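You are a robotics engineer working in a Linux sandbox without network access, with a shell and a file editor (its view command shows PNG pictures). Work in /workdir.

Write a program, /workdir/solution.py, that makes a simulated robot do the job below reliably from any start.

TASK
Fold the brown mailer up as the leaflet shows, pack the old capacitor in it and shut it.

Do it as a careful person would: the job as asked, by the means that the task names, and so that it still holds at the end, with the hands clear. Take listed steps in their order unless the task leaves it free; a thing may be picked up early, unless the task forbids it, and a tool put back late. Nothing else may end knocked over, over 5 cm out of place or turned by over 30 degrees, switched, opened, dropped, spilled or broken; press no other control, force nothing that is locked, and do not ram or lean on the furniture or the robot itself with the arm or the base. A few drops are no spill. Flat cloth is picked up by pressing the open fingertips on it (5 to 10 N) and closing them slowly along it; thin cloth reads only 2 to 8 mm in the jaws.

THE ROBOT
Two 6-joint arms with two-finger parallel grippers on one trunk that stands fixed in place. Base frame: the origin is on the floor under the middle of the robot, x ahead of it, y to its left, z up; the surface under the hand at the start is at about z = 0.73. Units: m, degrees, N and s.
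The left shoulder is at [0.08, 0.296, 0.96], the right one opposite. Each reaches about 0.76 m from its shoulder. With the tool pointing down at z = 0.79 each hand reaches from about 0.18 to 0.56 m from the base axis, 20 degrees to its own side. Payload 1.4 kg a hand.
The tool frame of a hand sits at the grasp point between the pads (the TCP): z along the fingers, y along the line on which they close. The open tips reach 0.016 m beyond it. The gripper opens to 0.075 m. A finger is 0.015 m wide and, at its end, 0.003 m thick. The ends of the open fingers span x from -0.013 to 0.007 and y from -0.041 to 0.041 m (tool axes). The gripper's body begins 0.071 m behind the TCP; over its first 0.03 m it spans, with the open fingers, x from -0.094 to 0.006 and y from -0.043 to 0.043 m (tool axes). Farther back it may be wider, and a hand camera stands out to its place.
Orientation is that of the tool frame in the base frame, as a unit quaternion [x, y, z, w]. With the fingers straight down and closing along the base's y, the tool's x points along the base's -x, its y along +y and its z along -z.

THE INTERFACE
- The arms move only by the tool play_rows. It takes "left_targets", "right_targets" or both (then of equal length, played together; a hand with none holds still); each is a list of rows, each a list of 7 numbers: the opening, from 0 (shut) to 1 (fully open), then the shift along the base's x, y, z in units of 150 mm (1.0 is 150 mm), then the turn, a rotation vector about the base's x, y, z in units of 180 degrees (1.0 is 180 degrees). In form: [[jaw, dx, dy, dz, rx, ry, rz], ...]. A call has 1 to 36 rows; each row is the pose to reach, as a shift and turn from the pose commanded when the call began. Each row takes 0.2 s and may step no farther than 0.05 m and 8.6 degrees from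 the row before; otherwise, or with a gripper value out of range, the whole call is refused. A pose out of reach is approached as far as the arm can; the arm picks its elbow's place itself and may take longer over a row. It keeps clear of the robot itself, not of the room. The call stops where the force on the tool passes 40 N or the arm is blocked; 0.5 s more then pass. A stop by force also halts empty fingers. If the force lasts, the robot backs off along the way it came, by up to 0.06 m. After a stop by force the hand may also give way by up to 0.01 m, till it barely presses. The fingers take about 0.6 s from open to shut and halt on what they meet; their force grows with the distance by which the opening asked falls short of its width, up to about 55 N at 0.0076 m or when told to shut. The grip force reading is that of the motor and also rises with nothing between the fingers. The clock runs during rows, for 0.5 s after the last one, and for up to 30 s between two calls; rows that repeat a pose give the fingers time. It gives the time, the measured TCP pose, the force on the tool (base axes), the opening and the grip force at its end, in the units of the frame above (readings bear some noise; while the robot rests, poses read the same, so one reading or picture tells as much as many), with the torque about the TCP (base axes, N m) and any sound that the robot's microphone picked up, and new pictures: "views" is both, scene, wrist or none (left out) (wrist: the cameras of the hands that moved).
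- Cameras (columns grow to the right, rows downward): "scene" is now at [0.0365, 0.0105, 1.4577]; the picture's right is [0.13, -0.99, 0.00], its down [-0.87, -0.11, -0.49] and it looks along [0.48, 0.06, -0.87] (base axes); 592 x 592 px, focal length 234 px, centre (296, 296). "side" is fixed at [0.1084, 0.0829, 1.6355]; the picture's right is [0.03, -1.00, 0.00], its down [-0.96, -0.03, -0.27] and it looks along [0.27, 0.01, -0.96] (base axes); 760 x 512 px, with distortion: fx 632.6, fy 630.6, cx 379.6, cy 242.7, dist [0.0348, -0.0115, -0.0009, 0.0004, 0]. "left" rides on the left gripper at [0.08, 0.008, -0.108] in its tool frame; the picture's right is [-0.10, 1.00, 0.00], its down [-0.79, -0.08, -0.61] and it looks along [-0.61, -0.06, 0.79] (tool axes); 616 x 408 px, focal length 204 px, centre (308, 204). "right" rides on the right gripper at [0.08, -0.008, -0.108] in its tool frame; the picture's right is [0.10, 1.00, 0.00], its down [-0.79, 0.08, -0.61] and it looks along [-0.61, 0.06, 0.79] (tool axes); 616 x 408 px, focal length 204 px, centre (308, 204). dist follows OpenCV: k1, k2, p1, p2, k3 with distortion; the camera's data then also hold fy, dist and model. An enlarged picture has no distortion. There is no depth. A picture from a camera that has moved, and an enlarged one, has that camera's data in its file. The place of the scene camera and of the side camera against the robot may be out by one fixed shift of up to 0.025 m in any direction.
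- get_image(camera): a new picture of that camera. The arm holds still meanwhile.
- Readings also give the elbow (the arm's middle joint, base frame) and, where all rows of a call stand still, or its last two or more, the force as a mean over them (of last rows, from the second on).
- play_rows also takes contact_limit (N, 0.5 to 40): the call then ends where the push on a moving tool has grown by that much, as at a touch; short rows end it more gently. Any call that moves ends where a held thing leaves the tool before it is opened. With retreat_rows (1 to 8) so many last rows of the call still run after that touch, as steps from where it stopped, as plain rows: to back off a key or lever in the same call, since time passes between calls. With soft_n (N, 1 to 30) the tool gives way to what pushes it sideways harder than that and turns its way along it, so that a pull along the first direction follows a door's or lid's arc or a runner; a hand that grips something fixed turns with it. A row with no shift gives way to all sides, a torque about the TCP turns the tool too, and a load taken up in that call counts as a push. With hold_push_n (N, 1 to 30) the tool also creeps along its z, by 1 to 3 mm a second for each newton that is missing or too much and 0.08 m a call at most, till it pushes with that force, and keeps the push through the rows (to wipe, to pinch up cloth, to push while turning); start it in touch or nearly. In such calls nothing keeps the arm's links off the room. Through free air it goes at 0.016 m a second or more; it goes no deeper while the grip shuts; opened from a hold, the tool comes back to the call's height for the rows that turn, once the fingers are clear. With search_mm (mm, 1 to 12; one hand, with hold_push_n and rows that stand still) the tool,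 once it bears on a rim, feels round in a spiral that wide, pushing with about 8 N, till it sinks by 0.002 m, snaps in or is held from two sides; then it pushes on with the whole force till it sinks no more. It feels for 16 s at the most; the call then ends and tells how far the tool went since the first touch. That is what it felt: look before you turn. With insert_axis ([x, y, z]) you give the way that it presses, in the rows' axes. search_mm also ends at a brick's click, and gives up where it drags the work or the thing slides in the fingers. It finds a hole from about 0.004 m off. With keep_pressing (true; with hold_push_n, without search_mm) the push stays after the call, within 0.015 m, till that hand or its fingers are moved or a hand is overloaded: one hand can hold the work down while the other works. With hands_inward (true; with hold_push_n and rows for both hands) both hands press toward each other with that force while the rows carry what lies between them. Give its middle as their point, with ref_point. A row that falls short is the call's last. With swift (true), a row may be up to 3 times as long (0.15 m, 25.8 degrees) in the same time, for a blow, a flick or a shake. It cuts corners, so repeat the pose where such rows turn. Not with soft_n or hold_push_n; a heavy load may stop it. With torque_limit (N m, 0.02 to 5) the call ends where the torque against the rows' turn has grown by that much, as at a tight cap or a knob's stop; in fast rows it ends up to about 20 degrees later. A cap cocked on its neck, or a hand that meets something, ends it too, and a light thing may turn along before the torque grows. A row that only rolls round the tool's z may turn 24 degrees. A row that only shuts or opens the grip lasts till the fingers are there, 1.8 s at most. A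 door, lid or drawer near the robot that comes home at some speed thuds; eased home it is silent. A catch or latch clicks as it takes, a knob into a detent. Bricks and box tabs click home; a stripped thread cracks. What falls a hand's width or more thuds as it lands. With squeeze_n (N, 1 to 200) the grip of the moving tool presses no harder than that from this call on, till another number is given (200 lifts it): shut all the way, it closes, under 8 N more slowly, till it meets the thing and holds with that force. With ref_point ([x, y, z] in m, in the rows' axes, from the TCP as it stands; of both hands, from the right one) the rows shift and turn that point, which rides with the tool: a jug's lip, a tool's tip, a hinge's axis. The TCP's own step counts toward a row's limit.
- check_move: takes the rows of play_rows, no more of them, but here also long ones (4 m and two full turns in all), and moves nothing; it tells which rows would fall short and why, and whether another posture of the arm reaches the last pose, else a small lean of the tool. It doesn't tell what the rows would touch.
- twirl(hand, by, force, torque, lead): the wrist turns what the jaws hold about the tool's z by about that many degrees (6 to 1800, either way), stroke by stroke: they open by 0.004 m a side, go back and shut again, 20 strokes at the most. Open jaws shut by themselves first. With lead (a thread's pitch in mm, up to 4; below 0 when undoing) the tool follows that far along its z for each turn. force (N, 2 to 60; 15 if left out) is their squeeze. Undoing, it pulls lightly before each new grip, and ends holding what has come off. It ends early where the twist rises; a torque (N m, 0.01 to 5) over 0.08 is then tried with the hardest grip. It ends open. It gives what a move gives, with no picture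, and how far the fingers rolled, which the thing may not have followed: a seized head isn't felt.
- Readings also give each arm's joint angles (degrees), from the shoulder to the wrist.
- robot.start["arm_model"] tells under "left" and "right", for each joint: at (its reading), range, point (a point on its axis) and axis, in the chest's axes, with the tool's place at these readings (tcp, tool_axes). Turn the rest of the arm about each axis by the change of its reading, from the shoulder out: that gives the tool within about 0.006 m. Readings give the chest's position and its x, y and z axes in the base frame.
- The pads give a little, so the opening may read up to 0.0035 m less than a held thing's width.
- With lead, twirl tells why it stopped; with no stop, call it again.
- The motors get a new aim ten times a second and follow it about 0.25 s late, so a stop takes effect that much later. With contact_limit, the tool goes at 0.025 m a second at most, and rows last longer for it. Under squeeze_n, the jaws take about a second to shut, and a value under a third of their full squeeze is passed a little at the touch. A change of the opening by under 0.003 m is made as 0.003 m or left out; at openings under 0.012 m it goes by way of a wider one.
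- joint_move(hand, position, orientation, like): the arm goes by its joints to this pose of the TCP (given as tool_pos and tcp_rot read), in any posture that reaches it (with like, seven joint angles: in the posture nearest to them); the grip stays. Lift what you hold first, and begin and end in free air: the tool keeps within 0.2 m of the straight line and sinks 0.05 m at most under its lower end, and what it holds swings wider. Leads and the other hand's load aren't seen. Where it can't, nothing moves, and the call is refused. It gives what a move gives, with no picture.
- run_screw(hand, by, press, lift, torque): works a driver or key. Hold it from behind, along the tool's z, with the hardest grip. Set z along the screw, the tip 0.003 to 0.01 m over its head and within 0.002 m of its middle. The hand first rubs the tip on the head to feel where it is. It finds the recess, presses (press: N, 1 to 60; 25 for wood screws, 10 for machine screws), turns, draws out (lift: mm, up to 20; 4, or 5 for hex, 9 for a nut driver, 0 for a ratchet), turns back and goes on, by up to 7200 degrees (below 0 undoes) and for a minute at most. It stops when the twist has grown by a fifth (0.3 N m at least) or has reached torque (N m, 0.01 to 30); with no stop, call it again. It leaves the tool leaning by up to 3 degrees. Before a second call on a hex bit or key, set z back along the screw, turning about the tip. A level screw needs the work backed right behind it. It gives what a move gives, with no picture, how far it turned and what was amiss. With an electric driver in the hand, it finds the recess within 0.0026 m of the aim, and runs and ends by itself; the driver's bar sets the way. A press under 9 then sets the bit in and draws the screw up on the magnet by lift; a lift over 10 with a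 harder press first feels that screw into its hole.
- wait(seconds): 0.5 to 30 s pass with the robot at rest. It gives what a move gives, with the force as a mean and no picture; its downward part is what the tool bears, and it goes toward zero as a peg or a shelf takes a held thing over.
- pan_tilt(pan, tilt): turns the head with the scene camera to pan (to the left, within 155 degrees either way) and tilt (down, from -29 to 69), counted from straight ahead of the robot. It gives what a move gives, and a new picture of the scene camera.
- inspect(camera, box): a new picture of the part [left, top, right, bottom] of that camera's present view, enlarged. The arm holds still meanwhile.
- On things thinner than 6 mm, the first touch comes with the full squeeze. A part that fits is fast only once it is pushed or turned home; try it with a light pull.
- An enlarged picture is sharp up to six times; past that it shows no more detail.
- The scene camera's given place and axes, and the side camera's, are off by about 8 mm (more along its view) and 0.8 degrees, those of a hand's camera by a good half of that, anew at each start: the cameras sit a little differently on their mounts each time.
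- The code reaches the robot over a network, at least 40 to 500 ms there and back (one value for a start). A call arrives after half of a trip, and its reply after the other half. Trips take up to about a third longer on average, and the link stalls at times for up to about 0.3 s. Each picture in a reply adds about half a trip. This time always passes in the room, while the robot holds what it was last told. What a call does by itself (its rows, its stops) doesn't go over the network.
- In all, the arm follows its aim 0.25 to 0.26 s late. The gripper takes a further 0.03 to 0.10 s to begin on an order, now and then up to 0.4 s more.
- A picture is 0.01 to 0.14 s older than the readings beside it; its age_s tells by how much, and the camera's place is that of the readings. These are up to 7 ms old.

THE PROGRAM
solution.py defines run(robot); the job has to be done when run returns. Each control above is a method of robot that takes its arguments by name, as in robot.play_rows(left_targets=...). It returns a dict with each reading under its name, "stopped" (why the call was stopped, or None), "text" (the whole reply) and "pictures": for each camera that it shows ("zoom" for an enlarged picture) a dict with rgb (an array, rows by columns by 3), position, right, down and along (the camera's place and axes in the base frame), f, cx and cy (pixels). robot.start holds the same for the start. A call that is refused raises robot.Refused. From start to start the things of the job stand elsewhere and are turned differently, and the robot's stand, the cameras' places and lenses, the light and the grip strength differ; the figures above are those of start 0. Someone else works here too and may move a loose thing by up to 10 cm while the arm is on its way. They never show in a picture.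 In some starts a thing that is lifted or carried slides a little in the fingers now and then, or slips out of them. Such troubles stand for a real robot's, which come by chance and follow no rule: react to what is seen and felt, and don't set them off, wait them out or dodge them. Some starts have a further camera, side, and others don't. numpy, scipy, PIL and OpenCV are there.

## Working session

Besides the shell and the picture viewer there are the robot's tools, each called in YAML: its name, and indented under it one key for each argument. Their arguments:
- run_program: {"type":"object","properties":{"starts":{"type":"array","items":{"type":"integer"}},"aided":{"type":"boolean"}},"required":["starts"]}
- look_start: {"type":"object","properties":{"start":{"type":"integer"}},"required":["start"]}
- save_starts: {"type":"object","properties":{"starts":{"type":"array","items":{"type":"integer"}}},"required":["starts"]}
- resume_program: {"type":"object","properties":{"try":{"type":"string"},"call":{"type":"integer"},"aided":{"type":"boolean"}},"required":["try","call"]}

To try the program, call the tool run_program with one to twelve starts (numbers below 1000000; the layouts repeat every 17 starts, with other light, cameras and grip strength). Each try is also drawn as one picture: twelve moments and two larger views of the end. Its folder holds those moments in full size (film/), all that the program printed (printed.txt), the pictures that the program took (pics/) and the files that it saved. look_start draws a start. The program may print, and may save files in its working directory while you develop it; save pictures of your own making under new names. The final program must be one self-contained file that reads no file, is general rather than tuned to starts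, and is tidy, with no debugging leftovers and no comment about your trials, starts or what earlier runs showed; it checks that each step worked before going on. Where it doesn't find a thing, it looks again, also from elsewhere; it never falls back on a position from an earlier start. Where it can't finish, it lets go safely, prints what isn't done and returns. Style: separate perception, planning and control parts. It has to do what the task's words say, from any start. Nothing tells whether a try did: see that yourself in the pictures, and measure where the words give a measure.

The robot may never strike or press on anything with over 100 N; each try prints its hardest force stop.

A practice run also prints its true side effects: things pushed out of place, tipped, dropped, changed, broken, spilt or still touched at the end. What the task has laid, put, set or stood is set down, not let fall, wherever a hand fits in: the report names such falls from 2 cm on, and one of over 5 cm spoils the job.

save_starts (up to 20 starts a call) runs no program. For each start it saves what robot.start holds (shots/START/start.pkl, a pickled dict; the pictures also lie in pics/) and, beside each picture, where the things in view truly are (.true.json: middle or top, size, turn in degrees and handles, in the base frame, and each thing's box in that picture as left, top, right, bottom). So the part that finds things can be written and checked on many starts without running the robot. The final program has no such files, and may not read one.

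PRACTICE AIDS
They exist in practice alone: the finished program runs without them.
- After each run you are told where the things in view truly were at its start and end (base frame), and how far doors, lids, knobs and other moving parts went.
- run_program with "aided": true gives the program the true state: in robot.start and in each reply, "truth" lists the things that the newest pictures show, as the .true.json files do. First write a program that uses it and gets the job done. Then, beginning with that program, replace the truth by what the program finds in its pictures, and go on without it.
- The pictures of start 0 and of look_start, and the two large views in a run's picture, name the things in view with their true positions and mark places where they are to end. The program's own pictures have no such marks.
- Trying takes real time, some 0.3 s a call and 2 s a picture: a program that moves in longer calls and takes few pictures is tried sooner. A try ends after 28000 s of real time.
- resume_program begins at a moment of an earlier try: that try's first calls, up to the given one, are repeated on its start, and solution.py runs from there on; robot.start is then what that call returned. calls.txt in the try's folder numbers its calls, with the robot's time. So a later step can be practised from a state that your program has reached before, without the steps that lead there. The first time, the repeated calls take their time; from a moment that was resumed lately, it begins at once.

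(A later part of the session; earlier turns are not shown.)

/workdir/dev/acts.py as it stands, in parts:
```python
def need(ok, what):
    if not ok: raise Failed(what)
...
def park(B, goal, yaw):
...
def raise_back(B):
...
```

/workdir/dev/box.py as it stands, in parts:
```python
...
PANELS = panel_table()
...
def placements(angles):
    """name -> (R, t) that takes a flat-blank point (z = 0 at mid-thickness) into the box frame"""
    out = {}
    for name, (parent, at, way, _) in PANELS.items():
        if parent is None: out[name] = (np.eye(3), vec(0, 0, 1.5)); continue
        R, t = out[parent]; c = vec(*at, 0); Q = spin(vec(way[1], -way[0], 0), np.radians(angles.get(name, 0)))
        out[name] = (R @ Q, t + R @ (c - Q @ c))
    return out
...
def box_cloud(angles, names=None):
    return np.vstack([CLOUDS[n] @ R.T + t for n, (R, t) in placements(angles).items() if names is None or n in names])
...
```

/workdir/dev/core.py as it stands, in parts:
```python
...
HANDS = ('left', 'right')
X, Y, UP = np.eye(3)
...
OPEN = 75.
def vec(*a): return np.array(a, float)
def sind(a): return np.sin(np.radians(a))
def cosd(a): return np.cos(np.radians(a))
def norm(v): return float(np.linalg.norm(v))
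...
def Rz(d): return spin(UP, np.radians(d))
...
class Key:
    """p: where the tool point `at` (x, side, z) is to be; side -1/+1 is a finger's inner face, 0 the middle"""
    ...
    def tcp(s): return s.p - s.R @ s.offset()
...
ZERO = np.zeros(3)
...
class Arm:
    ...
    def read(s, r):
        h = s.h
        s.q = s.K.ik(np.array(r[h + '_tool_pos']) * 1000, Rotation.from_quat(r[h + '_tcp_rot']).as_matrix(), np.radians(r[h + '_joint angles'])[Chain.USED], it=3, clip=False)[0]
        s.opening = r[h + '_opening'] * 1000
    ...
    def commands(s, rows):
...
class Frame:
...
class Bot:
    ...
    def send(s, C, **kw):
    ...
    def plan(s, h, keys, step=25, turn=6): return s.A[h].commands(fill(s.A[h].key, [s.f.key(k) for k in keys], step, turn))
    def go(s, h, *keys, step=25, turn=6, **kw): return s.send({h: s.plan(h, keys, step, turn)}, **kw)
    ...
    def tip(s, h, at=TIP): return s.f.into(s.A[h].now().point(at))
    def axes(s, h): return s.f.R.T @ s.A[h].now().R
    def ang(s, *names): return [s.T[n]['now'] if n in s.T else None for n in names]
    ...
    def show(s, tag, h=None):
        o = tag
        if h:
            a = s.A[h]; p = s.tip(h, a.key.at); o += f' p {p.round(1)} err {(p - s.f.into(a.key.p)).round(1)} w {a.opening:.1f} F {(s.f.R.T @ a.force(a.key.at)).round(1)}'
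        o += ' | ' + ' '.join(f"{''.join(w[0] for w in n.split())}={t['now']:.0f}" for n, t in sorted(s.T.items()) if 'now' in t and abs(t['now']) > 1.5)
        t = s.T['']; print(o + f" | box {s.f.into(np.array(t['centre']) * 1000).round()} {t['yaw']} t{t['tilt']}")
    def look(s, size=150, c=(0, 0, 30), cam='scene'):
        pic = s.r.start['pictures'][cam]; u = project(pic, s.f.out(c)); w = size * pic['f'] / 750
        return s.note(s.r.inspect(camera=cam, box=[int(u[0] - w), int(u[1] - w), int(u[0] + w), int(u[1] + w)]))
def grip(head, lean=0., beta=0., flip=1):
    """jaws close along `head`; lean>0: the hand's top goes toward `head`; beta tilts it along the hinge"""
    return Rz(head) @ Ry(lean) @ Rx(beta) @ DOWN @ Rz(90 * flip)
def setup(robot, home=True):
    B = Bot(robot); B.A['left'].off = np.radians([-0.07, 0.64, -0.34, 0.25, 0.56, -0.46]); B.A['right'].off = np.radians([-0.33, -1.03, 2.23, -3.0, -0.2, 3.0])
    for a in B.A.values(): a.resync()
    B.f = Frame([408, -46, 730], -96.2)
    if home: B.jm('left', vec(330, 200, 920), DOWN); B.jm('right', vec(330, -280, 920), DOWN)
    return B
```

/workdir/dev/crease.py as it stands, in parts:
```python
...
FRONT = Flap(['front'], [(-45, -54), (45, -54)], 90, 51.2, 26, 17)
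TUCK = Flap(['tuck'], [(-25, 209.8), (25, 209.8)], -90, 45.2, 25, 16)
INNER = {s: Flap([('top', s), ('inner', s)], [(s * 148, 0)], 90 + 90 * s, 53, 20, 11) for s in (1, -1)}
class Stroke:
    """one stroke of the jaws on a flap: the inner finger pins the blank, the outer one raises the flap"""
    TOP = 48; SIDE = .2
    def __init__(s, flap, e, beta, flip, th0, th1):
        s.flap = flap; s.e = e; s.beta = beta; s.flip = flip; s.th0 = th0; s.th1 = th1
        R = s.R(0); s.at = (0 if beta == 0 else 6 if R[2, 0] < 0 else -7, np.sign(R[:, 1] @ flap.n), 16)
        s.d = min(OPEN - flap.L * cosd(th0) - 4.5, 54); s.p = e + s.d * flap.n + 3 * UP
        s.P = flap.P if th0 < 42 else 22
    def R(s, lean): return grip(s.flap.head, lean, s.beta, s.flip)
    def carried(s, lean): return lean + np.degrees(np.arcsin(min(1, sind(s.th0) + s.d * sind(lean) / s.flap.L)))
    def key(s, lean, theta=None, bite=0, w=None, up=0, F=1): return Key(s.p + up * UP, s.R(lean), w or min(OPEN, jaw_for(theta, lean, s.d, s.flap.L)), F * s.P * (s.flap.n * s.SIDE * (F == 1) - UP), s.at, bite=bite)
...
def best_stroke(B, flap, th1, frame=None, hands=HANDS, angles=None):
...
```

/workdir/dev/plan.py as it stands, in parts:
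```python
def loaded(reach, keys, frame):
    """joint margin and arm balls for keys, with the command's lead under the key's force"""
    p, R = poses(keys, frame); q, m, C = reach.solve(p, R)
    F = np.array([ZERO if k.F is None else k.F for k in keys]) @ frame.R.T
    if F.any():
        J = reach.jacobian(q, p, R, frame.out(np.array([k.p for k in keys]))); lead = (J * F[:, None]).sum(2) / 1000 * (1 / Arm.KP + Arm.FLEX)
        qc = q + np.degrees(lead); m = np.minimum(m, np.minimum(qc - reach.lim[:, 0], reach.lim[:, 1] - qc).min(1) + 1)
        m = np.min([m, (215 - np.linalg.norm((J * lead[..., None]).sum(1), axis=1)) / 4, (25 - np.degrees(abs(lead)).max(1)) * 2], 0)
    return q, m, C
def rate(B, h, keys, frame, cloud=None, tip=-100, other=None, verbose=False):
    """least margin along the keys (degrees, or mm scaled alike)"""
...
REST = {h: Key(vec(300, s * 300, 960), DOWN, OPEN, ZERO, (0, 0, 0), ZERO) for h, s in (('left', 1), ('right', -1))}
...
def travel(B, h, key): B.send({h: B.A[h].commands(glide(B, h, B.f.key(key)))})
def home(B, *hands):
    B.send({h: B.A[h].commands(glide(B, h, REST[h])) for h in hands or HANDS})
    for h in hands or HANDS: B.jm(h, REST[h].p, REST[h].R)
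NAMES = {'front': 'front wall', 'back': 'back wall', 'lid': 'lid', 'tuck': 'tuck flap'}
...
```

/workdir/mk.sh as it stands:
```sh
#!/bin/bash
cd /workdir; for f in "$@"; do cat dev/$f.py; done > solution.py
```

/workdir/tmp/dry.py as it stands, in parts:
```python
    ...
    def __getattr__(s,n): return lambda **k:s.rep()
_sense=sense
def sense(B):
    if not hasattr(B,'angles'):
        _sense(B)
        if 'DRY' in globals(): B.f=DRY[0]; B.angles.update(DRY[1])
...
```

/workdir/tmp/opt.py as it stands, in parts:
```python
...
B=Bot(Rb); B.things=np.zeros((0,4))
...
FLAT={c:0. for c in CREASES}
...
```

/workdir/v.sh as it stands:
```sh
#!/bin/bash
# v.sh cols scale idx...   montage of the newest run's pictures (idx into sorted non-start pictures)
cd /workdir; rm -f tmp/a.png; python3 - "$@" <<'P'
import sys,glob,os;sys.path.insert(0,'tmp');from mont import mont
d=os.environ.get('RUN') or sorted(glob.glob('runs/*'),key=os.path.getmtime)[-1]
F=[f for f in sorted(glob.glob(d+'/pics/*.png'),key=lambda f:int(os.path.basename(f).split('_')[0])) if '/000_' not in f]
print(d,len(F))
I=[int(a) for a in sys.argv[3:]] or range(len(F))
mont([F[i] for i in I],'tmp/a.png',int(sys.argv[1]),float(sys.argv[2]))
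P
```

View /workdir/runs/036_start12/film.png

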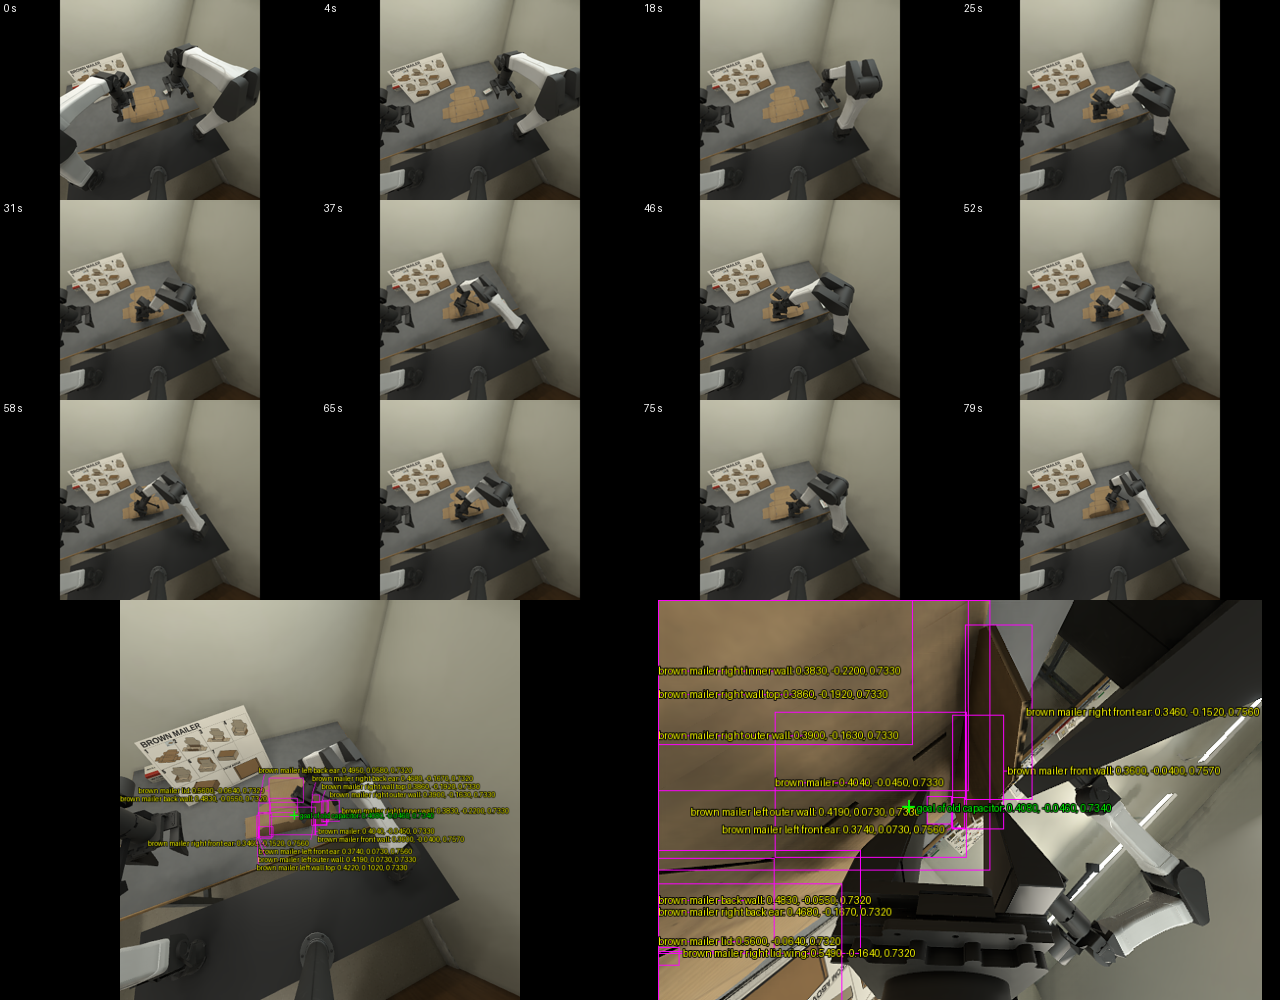

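```bash
cd /workdir
python3 - <<'P'
s=open('dev/plan.py').read()
s=s.replace("(25 - np.degrees(abs(lead)).max(1)) * 2], 0)","(25 - np.degrees(abs(lead)).max(1)) * 2,\n                    (q[:, 2] - np.degrees(reach.bend) - 25 - np.linalg.norm(F, axis=1)) / 2], 0)")
open('dev/plan.py','w').write(s)
s=open('dev/crease.py').read()
s=s.replace("TOP = 48;","TOP = 40;")
open('dev/crease.py','w').write(s)
P
cat > tmp/p3.py <<'P'
exec(open('/workdir/tmp/opt.py').read())
L="0 .35 .159 -133;1 .527 .273 144;2 .372 .198 178;3 .392 .292 -158;4 .404 .347 -131;5 .504 .256 -103;6 .433 .17 -62;7 .364 .199 -79;8 .457 .095 -52;9 .425 .099 -16;10 .465 .164 -117;11 .443 .049 -59;12 .408 -.046 -96;13 .447 .237 -133;14 .375 .158 -68;15 .375 .099 -66;16 .494 .059 62"
L=[[float(v) for v in l.split()] for l in L.split(';')]
L+=[[100,.335,0,-90],[100,.4,0,-90],[101,.375,.058,-150],[101,.43,.058,-150]]
B.angles=FLAT
for i,x,y,yaw in L:
    f=Frame([x*1000,y*1000,730],yaw); o=f'{i:3.0f} '
    for fl in (INNER[1],INNER[-1],FRONT,TUCK):
        sc,h,k=best_stroke(B,fl,70,f); o+=f'| {sc:4.0f} {h[0]} b{k.beta:3d} '
    print(o)
P
python3 tmp/p3.py
```

```text
  0 |    1 l b 30 |   11 l b 10 |    1 l b 30 |   -1 r b-30 
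  1 |   10 l b 30 |  -24 l b-20 |   -2 l b 10 |   11 l b-10 
  2 |  -15 l b  0 |   -1 l b 10 |   11 l b 10 |    9 l b-10 
  3 |   -1 l b 10 |    2 l b 20 |   11 l b 10 |    4 l b-10 
  4 |   10 l b  0 |    4 l b 40 |   10 l b 20 |   -7 l b-40 
  5 |   11 l b-20 |    8 l b 30 |  -12 l b 40 |  -51 l b  0 
  6 |    1 r b-40 |   11 l b 10 |    9 l b-30 |  -15 l b 40 
  7 |   11 l b-10 |   12 l b  0 |    7 l b-40 |   -9 l b 40 
  8 |    1 r b-30 |   10 l b 30 |   10 l b-20 |  -22 l b 30 
  9 |  -21 r b-30 |    7 r b 30 |   11 l b-20 |   10 l b 20 
 10 |   11 l b-10 |    9 l b 20 |   -5 l b 40 |  -34 r b-30 
 11 |   10 r b-30 |   10 l b 30 |    7 l b-20 |  -23 l b 30 
 12 |   11 r b-10 |   10 l b 30 |    9 r b 40 |  -27 r b-20 
 13 |   12 l b  0 |    0 l b 20 |    7 l b 40 |  -24 r b-40 
 14 |    7 r b-40 |   11 l b  0 |   10 l b-20 |   -7 l b 40 
 15 |   10 r b-30 |    7 l b  0 |   10 l b-20 |  -13 l b 40 
 16 |    9 l b 30 |    8 l b-30 |  -15 r b-30 |    5 r b 30 
100 |   11 r b-10 |   11 l b 10 |   10 r b 30 |  -17 l b 40 
100 |   11 r b-20 |   11 l b 20 |    5 r b 40 |  -28 l b 40 
101 |    6 r b 40 |    6 l b 20 |    6 l b 30 |    9 r b-30 
101 |   10 l b-10 |   -4 l b 30 |    3 r b 20 |    7 r b-20 
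```

```bash
cd /workdir; cat > tmp/p4.py <<'P'
exec(open('/workdir/tmp/opt.py').read())
for x in (360,420):
  for y in (-40,20,80):
    o=f'{x} {y:4d} '
    for psi in (0,-25,-50,-75):
        f=Frame([x,y,730],psi-90); o+=f'| {psi}:'
        for fl,a in ((INNER[1],0),(INNER[-1],0),(FRONT,0),(FRONT,75),(TUCK,0)):
            B.angles={**FLAT,'front':a}
            sc,h,k=best_stroke(B,fl,165,f); o+=f'{sc:4.0f}{h[0]}'
    print(o)
P
python3 tmp/p4.py
```

```text
360  -40 | 0:  12r  11l   8r   8r -19r| -25:   2r  11l  11r  11r  -9r| -50:  -0r  10l   8r  12r  11r| -75: -12r  -4l   5r  11r  12r
360   20 | 0:  11r  11l   9l   7l -21l| -25:   2r  11l   7r  11r  -9r| -50:   4r  11l   4r  10r  11r| -75: -12r  -4l   3l   6r  11r
360   80 | 0:   8r  12l   8l  10l -19l| -25:   2l  12l   7r   9r -16r| -50:   6r  11l  -0l   7r  10r| -75: -13l   2l   8l   7l  10r
420  -40 | 0:  11r  10l   2r  -0r -27r| -25:  11r  10l   8r  10r -24r| -50:   3r   5l   9r  11r   4r| -75:  10r -16l   8r  11r  10r
420   20 | 0:  10r  11l   1l  -1l -28l| -25:   7r  11l   5r   7r -25r| -50:   8l   4l   8r  11r   2r| -75:   8r -10l   1l  11r   9r
420   80 | 0:   9r  11l   5l   0l -27l| -25:  11l  11l   4r   4r -25r| -50:   8l   3l   5r  10r  -2r| -75:  10l  -4l   6l   5l   9r
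```

```bash
cd /workdir; cat > dev/crease.py <<'P'
def jaw_for(theta, lean, d, L):
    """opening at which the outer finger holds the flap at theta"""
    a = theta - lean
    if a <= 90: return L * cosd(a) + 1.5 * sind(a) + d * cosd(lean) - 3 * sind(lean)
    return (d * sind(theta) - 1) / sind(a)
def sprung(theta): return max(0., .6 * (theta - 11))
class Flap:
    def __init__(s, creases, spots, head, L, press, squeeze): s.creases = creases; s.spots = [vec(*p, 0) for p in spots]; s.head = head; s.n = Rz(head) @ X; s.L = L; s.P = press; s.C = squeeze
    def angle(s, angles): return sum(angles[c] for c in s.creases)
FRONT = Flap(['front'], [(-45, -54), (45, -54)], 90, 51.2, 26, 17)
TUCK = Flap(['tuck'], [(-25, 209.8), (25, 209.8)], -90, 45.2, 25, 16)
INNER = {s: Flap([('top', s), ('inner', s)], [(s * 148, 0)], 90 + 90 * s, 53, 20, 12) for s in (1, -1)}
STEEP = 41
class Straddle:
    """the open jaws over a flap: the inner finger pins the blank, the outer one stands beyond the flap's edge"""
    TOP = 40; SIDE = .2
    def __init__(s, flap, h, e, beta, flip, th0, most=54):
        s.flap = flap; s.h = h; s.e = e; s.beta = beta; s.flip = flip; s.th0 = th0
        R = s.R(0); s.at = (0 if beta == 0 else 6 if R[2, 0] < 0 else -7, np.sign(R[:, 1] @ flap.n), 16)
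        s.d = min(OPEN - flap.L * cosd(th0) - 4.5, most); s.p = e + s.d * flap.n + 3 * UP
        s.P = flap.P if th0 < STEEP else min(flap.P, 22)
    def R(s, lean): return grip(s.flap.head, lean, s.beta, s.flip)
    def carried(s, lean): return lean + np.degrees(np.arcsin(min(1, sind(s.th0) + s.d * sind(lean) / s.flap.L)))
    def key(s, lean, theta=None, bite=0, w=None, up=0, F=1):
        return Key(s.p + up * UP, s.R(lean), w or min(OPEN, jaw_for(theta, lean, s.d, s.flap.L)), F * s.P * (s.flap.n * s.SIDE * (F == 1) - UP), s.at, bite=bite)
    def pinch(s, w=0., up=0., F=4): return Key(s.e + (3 + up) * UP, s.R(0), w, -F * UP, (s.at[0], 0, 16), ZERO)
    def outline(s): return [s.key(0, w=OPEN, up=80, F=0), s.key(-3, w=OPEN), s.key(s.TOP / 2, s.carried(s.TOP / 2)), s.key(s.TOP, s.carried(s.TOP))]
    def say(s, B, t):
        h = s.h; y = B.axes(h)[:, 1] * s.at[1]; p = B.tip(h, s.at)
        print(f'  {t}: w {B.A[h].opening:.1f} gf {B.last[h + "_grasp_force"]} F {norm(B.last[h + "_wrist_force"]):.0f} lean {-np.degrees(np.arcsin(y[2])):.1f} d {(p - s.e) @ s.flap.n:.1f}/{s.d:.0f} z {p[2]:.1f}', B.ang(*[NAMES[c] for c in s.flap.creases]))
    def land(s, B, lean, F):
        travel(B, s.h, s.key(lean, w=OPEN, up=80, F=0))
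        B.go(s.h, *[s.key(lean, w=OPEN, up=u, F=0) for u in (s.flap.L * sind(s.th0) + 20, 6, 2, -2)], s.key(lean, w=OPEN, F=.1), s.key(lean, w=OPEN, F=F), step=10)
    def stroke(s, B, goal=0):
        first = s.th0 < 15; l0 = -4 if first else 0; f = s.flap; h = s.h
        s.land(B, l0, 1)
        if s.th0 < STEEP:
            def held(l):
                k = s.key(l, s.carried(max(l, 0)), 14)
                if first: k.bite = k.w - f.L + 3
                return k
            C = f.C if first else f.C * .8
            B.go(h, *[held(l0)] * 5, squeeze_n=C); s.say(B, 'shut')
            B.go(h, *[held(l) for l in (l0 / 2, 0, 3, 6, 10, 14)])
            B.go(h, *[held(l) for l in (18, 22, 26)], squeeze_n=f.C * .7)
            t = s.carried(s.TOP); B.go(h, *[held(l) for l in np.linspace(30, s.TOP, 4)], squeeze_n=max(6, f.C * .42)); s.say(B, f'top {t:.0f}')
            back = [held(l) for l in np.linspace(s.TOP, s.TOP * .45, 6)]
        else:
            t = s.th0 + 50
            B.go(h, *[s.key(l, s.th0 + 50 * l / s.TOP) for l in np.linspace(0, s.TOP, 10)], squeeze_n=16); s.say(B, f'top {t:.0f} w {B.A[h].key.w:.1f}')
            t = max(t, goal); B.go(h, s.key(s.TOP, t), s.key(s.TOP, t), step=2); s.say(B, f'to {t} w {B.A[h].key.w:.1f}')
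            back = [s.key(s.TOP * .6, w=OPEN)]
        B.go(h, *back, s.key(s.TOP * .3, w=OPEN), s.key(0, w=OPEN, F=0), step=3, turn=4)
        B.go(h, s.key(0, w=OPEN, up=80, F=0))
        for c in f.creases: B.angles[c] = sprung(t / len(f.creases))
    def grab(s, B):
        s.land(B, 0, .5); B.go(s.h, s.pinch(F=10), s.pinch(), step=3, squeeze_n=25); s.say(B, 'grab')
def straddles(flap, angles, most=54):
    return [Straddle(flap, h, e, beta, flip, flap.angle(angles), most) for h in HANDS for e in flap.spots for beta in range(-40, 41, 10) for flip in (1, -1)]
def standing(angles, flap):
    up = [n for n, (R, t) in placements(angles).items() if R[2, 2] < .99 and n not in flap.creases and PANELS[n][0] not in flap.creases]
    return box_cloud(angles, up) if up else None
def best_stroke(B, flap, frame=None):
    cloud = standing(B.angles, flap)
    return max(((min(rate(B, k.h, k.outline(), frame or B.f, cloud), 12) - abs(k.beta) / 15, k) for k in straddles(flap, B.angles)), key=lambda o: o[0])
def stroke(B, flap, goal=0):
    sc, k = best_stroke(B, flap); print('stroke', flap.creases[0], f'{k.th0:.0f}->{goal}', k.h, k.e[:2], k.beta, k.flip, f'score {sc:.0f}')
    clear_for(B, k.h); k.stroke(B, goal); sense(B); B.show('rest')
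def clear_for(B, h):
    o = HANDS[h == 'left']
    if norm(B.A[o].key.tcp() - REST[o].p) > 5: home(B, o)
def between(a, b, turn, t):
    """frames from a to b; the yaw changes by turn"""
    return Frame(a.t + (b.t - a.t) * t, a.yaw + turn * t)
def carry_keys(key, a, b, turn):
    n = int(max(abs(turn) / 5, norm(b.t - a.t) / 20)) + 1
    return [between(a, b, turn, t).key(key) for t in np.arange(n + 1) / n]
def wrap(a): return (a + 180) % 360 - 180
def best_carry(B, goal, flap):
    turn = wrap(goal.yaw - B.f.yaw); cloud = standing(B.angles, flap); out = []
    for k in straddles(flap, {**B.angles, flap.creases[0]: max(STEEP, flap.angle(B.angles)), **{c: 0 for c in flap.creases[1:]}}, 37):
        ends = [k.key(0, w=OPEN, up=80, F=0), k.key(0, w=OPEN, F=.5)]; sc = rate(B, k.h, ends, B.f, cloud)
        if sc > -5: sc = min(sc, rate(B, k.h, carry_keys(k.pinch(), B.f, goal, turn)[::3] + [goal.key(k.pinch(60, u, 0)) for u in (0, 80)], Frame()))
        out.append((min(sc, 12) - abs(k.beta) / 15, k))
    return max(out, key=lambda o: o[0])
def carry(B, goal):
    out = []
    for flap in (FRONT, INNER[1], INNER[-1]):
        sc = best_carry(B, goal, flap)[0]
        if flap.angle(B.angles) < STEEP: sc = min(sc, best_stroke(B, flap)[0]) - 2
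        out.append((sc, flap))
    flap = max(out, key=lambda o: o[0])[1]
    for _ in range(4):
        if flap.angle(B.angles) < STEEP: stroke(B, flap)
    sc, k = best_carry(B, goal, flap); h = k.h; print('carry', flap.creases[0], h, k.e[:2], k.beta, k.flip, f'score {sc:.0f}')
    clear_for(B, h); k.grab(B); need(B.A[h].opening < 8, 'grab')
    B.send({h: B.A[h].commands(carry_keys(k.pinch(), B.f, goal, wrap(goal.yaw - B.f.yaw)))}); B.f = goal
    B.go(h, k.pinch(OPEN), k.pinch(OPEN, 0, 0), step=5); B.go(h, k.pinch(OPEN, 80, 0)); sense(B); B.show(f'carried {(B.f.t - goal.t).round()} {wrap(B.f.yaw - goal.yaw):.0f}')
P
cat > dev/e1.py <<'P'
def run(robot):
    B=setup(robot)
    park(B,vec(330,-370),0)
    for s in (1,-1): stroke(B,INNER[s])
    carry(B,Frame([410,50,730],-150))
    for i in range(6):
        a=B.angles['front']
        if a>88: break
        stroke(B,FRONT,140 if a<60 else 165)
    need(B.angles['front']>70,'front')
    stroke(B,TUCK); need(B.angles['tuck']>15,'tuck'); home(B)
    raise_back(B); home(B); sense(B); B.show('back'); need(B.angles['back']>70,'back')
    carry(B,Frame([430,0,730],-90)); home(B)
    B.look(250)
P
./mk.sh core box plan crease push acts e1; python3 tmp/dry.py 2>&1 | tail -20
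```

```text
park score 11 0 1
stroke ('top', 1) 0->0 right [148.   0.] -10 1 score 11
stroke ('top', -1) 0->0 left [-148.    0.] 30 -1 score 10
stroke ('top', 1) 18->0 right [148.   0.] -20 1 score 11
stroke ('top', 1) 31->0 right [148.   0.] -20 1 score 11
carry ('top', 1) right [148.   0.] 0 1 score 12
Traceback (most recent call last):
  File "/workdir/tmp/dry.py", line 36, in <module>
    with contextlib.redirect_stdout(buf): run(F)
                                          ~~~^^^
  File "<string>", line 513, in run
  File "<string>", line 444, in carry
  File "<string>", line 475, in need
Failed: grab
```

```bash
cd /workdir; sed -i 's/^_sense=sense/def need(ok,what): pass\n_sense=sense/' tmp/dry.py; python3 tmp/dry.py 2>&1 | tail -12
```

```text
stroke ('top', 1) 31->0 right [148.   0.] -20 1 score 11
carry ('top', 1) right [148.   0.] 0 1 score 12
stroke front 0->140 right [ 45. -54.] 20 -1 score 7
stroke front 26->140 right [ 45. -54.] 20 -1 score 7
stroke front 46->140 right [ 45. -54.] 20 -1 score 11
stroke front 77->165 right [ 45. -54.] 20 -1 score 11
stroke tuck 0->0 right [ 25.  209.8] -20 1 score 9
   rate right {'joint': 12, 'table': 27, 'body': 74}
   rate left {'joint': 10, 'table': 49, 'body': 86}
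score 11.77939952608822 10.118867418676551
carry front right [ 45. -54.] 10 -1 score 9
dry ok 119 calls 954 rows
```

run_program:
  starts: [12]
  aided: true

```text
start 12: the program ran to its end; ended at 345 s after 153 calls; force stops 0; side effects: none; picture: runs/037_start12/film.png
truly, at the start (base frame, m): brown mailer middle [0.408, -0.046, 0.731], turned -96.0 degrees; old capacitor middle [0.505, -0.298, 0.746], turned -76.0 degrees; brown mailer inside top [0.412, -0.046, 0.733], turned -96.0 degrees; brown mailer left front ear middle [0.343, 0.076, 0.731], turned to -0.0 degrees (shut 90.0, open 0.0); brown mailer left outer wall middle [0.421, 0.073, 0.731], turned to -0.0 degrees (shut 90.0, open 0.0); brown mailer front wall middle [0.329, -0.037, 0.731], turned to 0.0 degrees (shut 90.0, open 0.0); brown mailer left wall top middle [0.424, 0.101, 0.731], turned to 0.0 degrees (shut 90.0, open 0.0); brown mailer left inner wall middle [0.427, 0.129, 0.731], turned to 0.0 degrees (shut 90.0, open 0.0); brown mailer left back ear middle [0.498, 0.059, 0.731], turned to 0.0 degrees (shut 90.0, open 0.0); brown mailer right inner wall middle [0.389, -0.221, 0.731], turned to 0.0 degrees (shut 90.0, open 0.0); brown mailer right front ear middle [0.318, -0.15, 0.731], turned to -0.0 degrees (shut 90.0, open 0.0); brown mailer right wall top middle [0.392, -0.193, 0.731], turned to 0.0 degrees (shut 90.0, open 0.0); brown mailer back wall middle [0.487, -0.054, 0.731], turned to -0.0 degrees (shut 90.0, open 0.0); brown mailer right outer wall middle [0.395, -0.164, 0.731], turned to -0.0 degrees (shut 90.0, open 0.0); brown mailer right back ear middle [0.473, -0.167, 0.731], turned to 0.0 degrees (shut 90.0, open 0.0); brown mailer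 left lid wing middle [0.577, 0.037, 0.731], turned to 0.0 degrees (shut 90.0, open 0.0)
truly, at the end (base frame, m): brown mailer middle [0.38, 0.07, 0.731], turned -169.0 degrees; old capacitor middle [0.33, -0.373, 0.746], turned 0.0 degrees; brown mailer inside top [0.381, 0.066, 0.733], turned -169.0 degrees; brown mailer front wall middle [0.37, 0.126, 0.757], turned to 82.5 degrees (shut 90.0, open 0.0); brown mailer right front ear middle [0.259, 0.116, 0.754], turned to -26.5 degrees (shut 90.0, open 0.0); brown mailer tuck flap middle [0.387, 0.031, 0.905], turned to 28.4 degrees (shut 90.0, open 0.0); brown mailer left front ear middle [0.475, 0.158, 0.754], turned to -31.7 degrees (shut 90.0, open 0.0); brown mailer lid middle [0.39, 0.016, 0.835], turned to 8.1 degrees (shut 90.0, open 0.0); brown mailer right lid wing middle [0.292, -0.002, 0.836], turned to -0.2 degrees (shut 90.0, open 0.0); brown mailer right inner wall middle [0.225, 0.041, 0.756], turned to 72.5 degrees (shut 90.0, open 0.0); brown mailer right outer wall middle [0.263, 0.048, 0.732], turned to 0.3 degrees (shut 90.0, open 0.0); brown mailer left lid wing middle [0.489, 0.035, 0.836], turned to -0.2 degrees (shut 90.0, open 0.0); brown mailer right wall top middle [0.235, 0.043, 0.732], turned to 1.2 degrees (shut 90.0, open 0.0); brown mailer right back ear middle [0.28, -0.009, 0.755], turned to -7.9 degrees (shut 90.0, open 0.0); brown mailer back wall middle [0.391, 0.015, 0.757], turned to 85.5 degrees (shut 90.0, open 0.0); brown mailer left outer wall middle [0.497, 0.092, 0.732], turned to 0.2 degrees (shut 90.0, open 0.0)
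truly, parts that move: brown mailer left front ear turns from 90 (shut) to 0 (open) degrees: -0 at the start, -44.1 to -0 on the way, -31.7 at the end; brown mailer left outer wall turns from 90 (shut) to 0 (open) degrees: -0 at the start, -0.1 to 0.5 on the way, 0.2 at the end; brown mailer front wall turns from 90 (shut) to 0 (open) degrees: 0 at the start, 0 to 153.5 on the way, 82.5 at the end; brown mailer left wall top turns from 90 (shut) to 0 (open) degrees: 0 at the start, 0 to 12.2 on the way, 0.4 at the end; brown mailer left inner wall turns from 90 (shut) to 0 (open) degrees: 0 at the start, 0 to 48.6 on the way, 22.7 at the end; brown mailer left back ear turns from 90 (shut) to 0 (open) degrees: 0 at the start, -22.2 to 0.1 on the way, -7.9 at the end; brown mailer right inner wall turns from 90 (shut) to 0 (open) degrees: 0 at the start, 0 to 143.8 on the way, 72.5 at the end; brown mailer right front ear turns from 90 (shut) to 0 (open) degrees: -0 at the start, -44.1 to -0 on the way, -26.5 at the end
e']
  NOTE ['stopped in row 1 (right hand): the held thing left the tool; the commanded pose is now the measured one']
  to 165 w 15.8: w 16.1 gf 10.0 F 26 lean 43.2 d 43.1/54 z 11.4 [153.5]
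rest | fw=88 lfe=-35 liw=23 rfe=-35 riw=73 | box [ 0. -0.  1.] -149.0 t0
stroke tuck 0->0 right [ 25.  209.8] -20 1 score 10
  shut: w 63.2 gf 14.7 F 26 lean -1.3 d 17.0/25 z 4.5 [0.1]
  top 61: w 50.6 gf 5.3 F 28 lean 44.6 d 8.5/25 z 7.4 [59.6]
rest | fw=88 lfe=-35 liw=23 rfe=-35 riw=73 tf=29 | box [0. 0. 2.] -149.0 t0
first [-45.    244.52    7.302]
   rate right {'joint': 12, 'table': 26, 'body': 76}
   rate left {'joint': 11, 'table': 49, 'body': 87}
score 12.19185337042299 11.4813969500943
hold p [-137.2  -14.5    5.9] err [-2.2  0.5 -1.1] w 0.0 F [  0.3  -0.5 -14.3] | fw=88 lfe=-35 liw=23 rfe=-35 riw=73 tf=29 | box [0. 0. 2.] -149.0 t0
under p [-44.8 246.7   7.9] err [0.2 2.1 0.6] w 0.0 F [-1.3 -0.9 -1.3] | fw=88 lfe=-35 liw=23 rfe=-35 riw=73 tf=29 | box [0. 0. 2.] -149.0 t0
 push p [-44.1 189.2 121.5] err [ 0.9 -2.6 -0.1] w 0.0 F [-0.1 -2.  -0.2] | bw=29 fw=88 lfe=-35 liw=23 l=14 rfe=-35 riw=73 tf=36 | box [-0. -1.  2.] -149.0 t1
 push p [-42.3  95.2 173.4] err [ 2.7 -3.7  0.6] w 0.0 F [-0.3 -2.  -1.7] | bw=64 fw=88 lfe=-35 liw=23 l=13 rfe=-35 riw=73 tf=37 | box [-0. -1.  2.] -149.0 t0
 push p [-38.2  44.  103.1] err [ 6.8 -7.9 -4.8] w 0.0 F [-0.8 -2.8 -2.2] | bw=95 fw=88 lfe=-35 liw=23 l=8 rfe=-35 riw=73 tf=29 | box [-0. -1.  2.] -149.0 t0
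 push p [-38.7   5.6  80.9] err [  6.3 -12.4   1. ] w 0.1 F [-0.8 -2.  -3.4] | bw=121 fw=88 lfe=-35 liw=23 l=7 rfe=-35 riw=73 tf=29 | box [-0. -1.  2.] -149.0 t0
 push p [-37.5 -11.1  53.1] err [  7.5 -17.9   8. ] w 0.0 F [-1.2 -1.1 -5.5] | bw=139 fw=88 lbe=-5 lfe=-35 liw=23 l=13 rbe=-4 rfe=-35 riw=73 tf=29 | box [-0. -1.  2.] -149.0 t0
 push p [-39.2 -14.5  48.5] err [  5.8 -27.6  30.4] w 0.0 F [ -2.3  -0.3 -11.7] | bw=142 fw=88 lbe=-11 lfe=-35 liw=23 l=20 rbe=-11 rfe=-35 riw=73 tf=29 | box [-0. -1.  1.] -149.0 t0
 settled p [-38.2 -17.3  49.4] err [  6.8 -30.4  31.2] w 0.0 F [ -7.4   4.6 -20.5] | bw=146 fw=86 lbe=-22 lfe=-35 liw=23 l=14 rbe=-22 rfe=-35 riw=73 tf=29 | box [-0. -1.  1.] -149.0 t0
back | bw=83 fw=86 lbe=-8 lfe=-35 liw=23 l=7 rbe=-8 rfe=-35 riw=73 tf=29 | box [-0. -0.  2.] -149.0 t0
carry front right [ 45. -54.] 10 -1 score 11
  grab: w 0.0 gf 5.5 F 17 lean 9.9 d -43.8/37 z 59.4 [84.7]
carried [-50.  70.   0.] -79 | bw=94 fw=82 lbe=-8 lfe=-32 liw=23 l=9 rbe=-8 rfe=-26 riw=72 tf=28 | box [ 0. -0.  2.] -169.0 t0
```

```bash
cd /workdir; head -48 runs/037_start12/printed.txt | cut -c1-200
```

```text
park score 11 0 1
held 51.8 [-0.1 -0.9  5.9]
stroke ('top', 1) 0->0 right [148.   0.] -10 1 score 11
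  shut: w 64.9 gf 8.7 F 20 lean -1.8 d 12.9/18 z 2.3 [0.1, -0.0]
  top 52: w 55.5 gf 5.3 F 23 lean 42.0 d 5.7/18 z 8.7 [5.5, 48.7]
rest | riw=23 | box [0. 0. 2.] -96.0 t0
stroke ('top', -1) 0->0 left [-148.    0.] 30 -1 score 10
  shut: w 67.2 gf 10.9 F 21 lean -2.3 d 18.4/18 z 3.9 [0.2, -0.0]
  top 52: w 54.4 gf 4.5 F 23 lean 41.6 d 8.3/18 z 8.0 [4.5, 48.6]
rest | liw=23 riw=23 | box [0. 0. 2.] -96.0 t0
stroke ('top', 1) 23->0 right [148.   0.] -20 1 score 11
  shut: w 66.4 gf 7.5 F 23 lean 0.2 d 18.3/22 z 2.5 [0.4, 23.2]
  top 81: w 45.8 gf 9.5 F 24 lean 43.4 d 3.6/22 z 9.0 [-0.1, 78.8]
rest | liw=23 riw=39 | box [ 0. -0.  2.] -96.0 t0
stroke ('top', 1) 39->0 right [148.   0.] -20 1 score 11
  shut: w 58.7 gf 0.0 F 19 lean -0.5 d 26.6/29 z 2.7 [2.9, 51.3]
  top 121: w 14.3 gf 0.0 F 24 lean 40.3 d 22.7/29 z 8.6 [9.9, 143.8]
rest | liw=23 riw=73 | box [ 0. -0.  2.] -96.0 t0
carry ('top', 1) right [148.   0.] 0 1 score 12
  grab: w 2.6 gf 24.8 F 1 lean -0.0 d 0.9/37 z 0.9 [4.6, 86.0]
carried [-4. -7.  0.] 1 | liw=23 riw=73 | box [1. 0. 2.] -149.0 t0
stroke front 1->140 right [ 45. -54.] 20 -1 score 8
  shut: w 63.4 gf 13.9 F 27 lean -1.6 d 16.5/19 z 8.0 [0.7]
  top 55: w 53.4 gf 10.4 F 29 lean 41.4 d 7.6/19 z 7.2 [49.9]
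rest | fw=24 liw=23 riw=73 | box [-1. -0.  1.] -149.0 t0
stroke front 24->140 right [ 45. -54.] 20 -1 score 9
  shut: w 67.7 gf 13.5 F 26 lean -0.2 d 24.2/24 z 8.0 [24.1]
  top 85: w 50.2 gf 4.2 F 29 lean 41.0 d 19.4/24 z 7.4 [84.0]
rest | fw=47 liw=23 riw=73 | box [-1. -0.  1.] -149.0 t0
stroke front 47->140 right [ 45. -54.] 20 -1 score 10
  top 97 w 54.4: w 53.9 gf 0.1 F 26 lean 40.3 d 33.0/36 z 8.1 [94.2]
  to 140 w 22.3: w 21.4 gf 0.2 F 27 lean 40.9 d 31.8/36 z 9.8 [135.6]
rest | fw=70 liw=23 riw=73 | box [-1. -0.  1.] -149.0 t0
stroke front 70->165 right [ 45. -54.] 20 -1 score 11
  top 120 w 49.0: w 47.0 gf 0.2 F 26 lean 41.8 d 49.9/53 z 9.3 [119.7]
  to 165 w 15.6: w 22.0 gf 10.4 F 27 lean 42.8 d 45.0/53 z 11.6 [149.0]
rest | fw=81 lfe=-23 liw=23 rfe=-23 riw=73 | box [-0. -0.  2.] -149.0 t0
stroke front 81->165 right [ 45. -54.] 20 -1 score 11
  top 131 w 39.6: w 39.5 gf 0.1 F 26 lean 40.7 d 50.4/54 z 9.4 [128.4]
  NOTE ['stopped in row 7 (right hand): the held thing left the tool; the commanded pose is now the measured one']
  NOTE ['stopped in row 1 (right hand): the held thing left the tool; the commanded pose is now the measured one']
  to 165 w 15.8: w 16.1 gf 10.0 F 26 lean 43.2 d 43.1/54 z 11.4 [153.5]
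rest | fw=88 lfe=-35 liw=23 rfe=-35 riw=73 | box [ 0. -0.  1.] -149.0 t0
stroke tuck 0->0 right [ 25.  209.8] -20 1 score 10
  shut: w 63.2 gf 14.7 F 26 lean -1.3 d 17.0/25 z 4.5 [0.1]
  top 61: w 50.6 gf 5.3 F 28 lean 44.6 d 8.5/25 z 7.4 [59.6]
rest | fw=88 lfe=-35 liw=23 rfe=-35 riw=73 tf=29 | box [0. 0. 2.] -149.0 t0
first [-45.    244.52    7.302]
```

```bash
cd /workdir; ./v.sh 1 1 -1
```

```text
runs/037_start12 15
```

View /workdir/tmp/a.png

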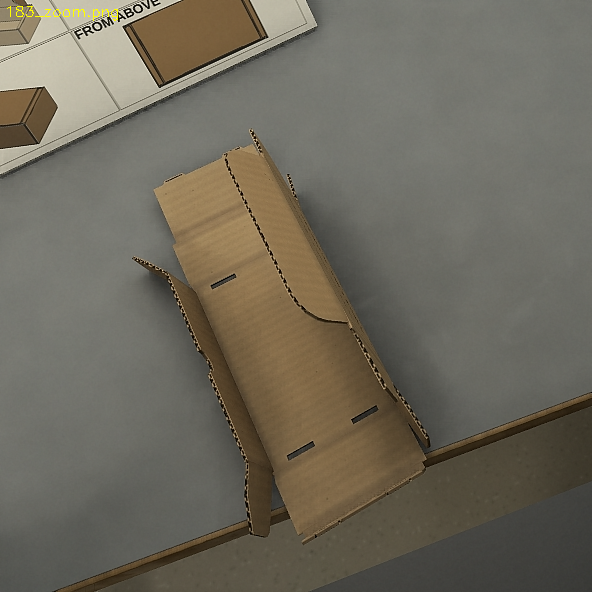

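```bash
cd /workdir
cat tmp/o1.py tmp/o2.py
```

```text
__name__='x'
exec(open('/workdir/tmp/opt.py').read())
A0={**FLAT,'front':95,'tuck':28}
def state(t,lid=0): return {**A0,'back':t,'lid':lid}
sd=int(sys.argv[1])
ST=[(0,0,'tuck',243,2.5),(30,12,'tuck',238,2.5),(65,12,'tuck',232,2),(90,9,'lid',160,3),(115,7,'lid',140,3.5),(140,3,'lid',118,5),(162,-12,'back',98,8)]
UPN=[n for n in PANELS if n in('front','back','lid','tuck') or n[0] in('front ear','back ear','wing')]
CL=[box_cloud(state(t,l),UPN)[::2] for t,l,*_ in ST]
def g(x,frame):
    x0=np.clip(x[0],30,55)*sd; kn=[(0,*x[1:4]),(90,*x[4:7]),(162,*x[7:10])]
    keys=[touch(state(t,l),n,(x0,y),blend(kn,t),F) for t,l,n,y,F in ST]
    hold=press_key((sd*np.clip(x[10],110,137),np.clip(x[11],-15,15),3),aim(*x[12:15]),15)
    Sh,Ch=margins('left',[hold]*6+[lifted(hold,70)],CL[1:]+[CL[3]],frame)
    S,C=margins('right',keys,CL,frame,tip=30); S['other']=(arms_gap(C,Ch[:1]).min()-20)/2
    S.update({'h'+k:v for k,v in Sh.items()})
    S['under']=(keys[0].p[2]+(FINGERS@keys[0].R.T)[:,2].min())*3+5
    return S
def f(x):
    S=worst(*[g(x,Frame([xc,x[15],730],x[16]-90)) for xc in (375,430)]); return soft(S),S
psi=int(sys.argv[2]); cam=270-psi
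x0=[40, cam, 8, 35, cam, 0, 35, cam, 0, 20, 135, -5, cam, 25*sd, -10,50,psi]
print(sd,psi,search(f,x0,[10,25,10,10,25,10,10,25,10,10,5,10,35,15,15.,40,20],n=4000))
__name__='x'
exec(open('/workdir/tmp/opt.py').read())
which=sys.argv[1]; P2=Frame([430,0,730],-90)
A0={**FLAT,'front':95,'back':95,'tuck':28,('inner',1):14,('top',1):14,('inner',-1):14,('top',-1):14}
if which=='front': A0['back ear',1]=A0['back ear',-1]=95
name=(which+' ear',1); sg=1 if which=='back' else -1
def state(t): return {**A0,name:t}
TS=[0,30,60,90,125,162]
UPN=[n for n in PANELS if n!='floor' and n[0]!='outer']
CL=[box_cloud(state(t),UPN) for t in TS]; CL=[c[c[:,0]>-30] for c in CL]; CH=box_cloud(state(162),UPN); CH2=box_cloud({**A0,('front ear',-1):95,('back ear',-1):95},UPN)
def f(x):
    kn=[(0,*x[0:3]),(90,*x[3:6]),(162,*x[6:9])]; spot=(128,sg*(54+np.clip(x[14],18,32)))
    keys=[touch(state(t),name,spot,blend(kn,t),1.6,gap=15*(t==0)) for t in TS]+[touch(state(0),name,spot,blend(kn,0),0)]
    keys+=[lifted(keys[0],60),lifted(keys[3],60)]
    hold=press_key((np.clip(x[9],-60,60),np.clip(x[10],-30,30),3),aim(*x[11:14]),12)
    Sh,Ch=margins('left',[hold]*2,[CH,CH2],P2)
    S,C=margins('right',keys,CL+[CL[0],CL[0],CL[3]],P2,tip=32); S['other']=(arms_gap(C,Ch[:1]).min()-20)/2
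    S.update({'h'+k:v for k,v in Sh.items()})
    S['near']=min(hand_gap((box_cloud(state(t),[which])-k.tcp())@k.R,0).min() for t,k in zip(TS[-2:],keys[4:6]))*3
    S['sink']=min(30-2*max(0,abs((k.p-placements(state(t))[name][1])@placements(state(t))[name][0][:,2])-6) for t,k in zip(TS[1:],keys[1:6]))
    return soft(S),S
print(which,search(f,[270,20,-20,270,15,-25,270,0,-30,-20,0,250,-20,-15,25],[25,10,10,25,10,10,25,10,10,15,15,25,10,10,4]))
```

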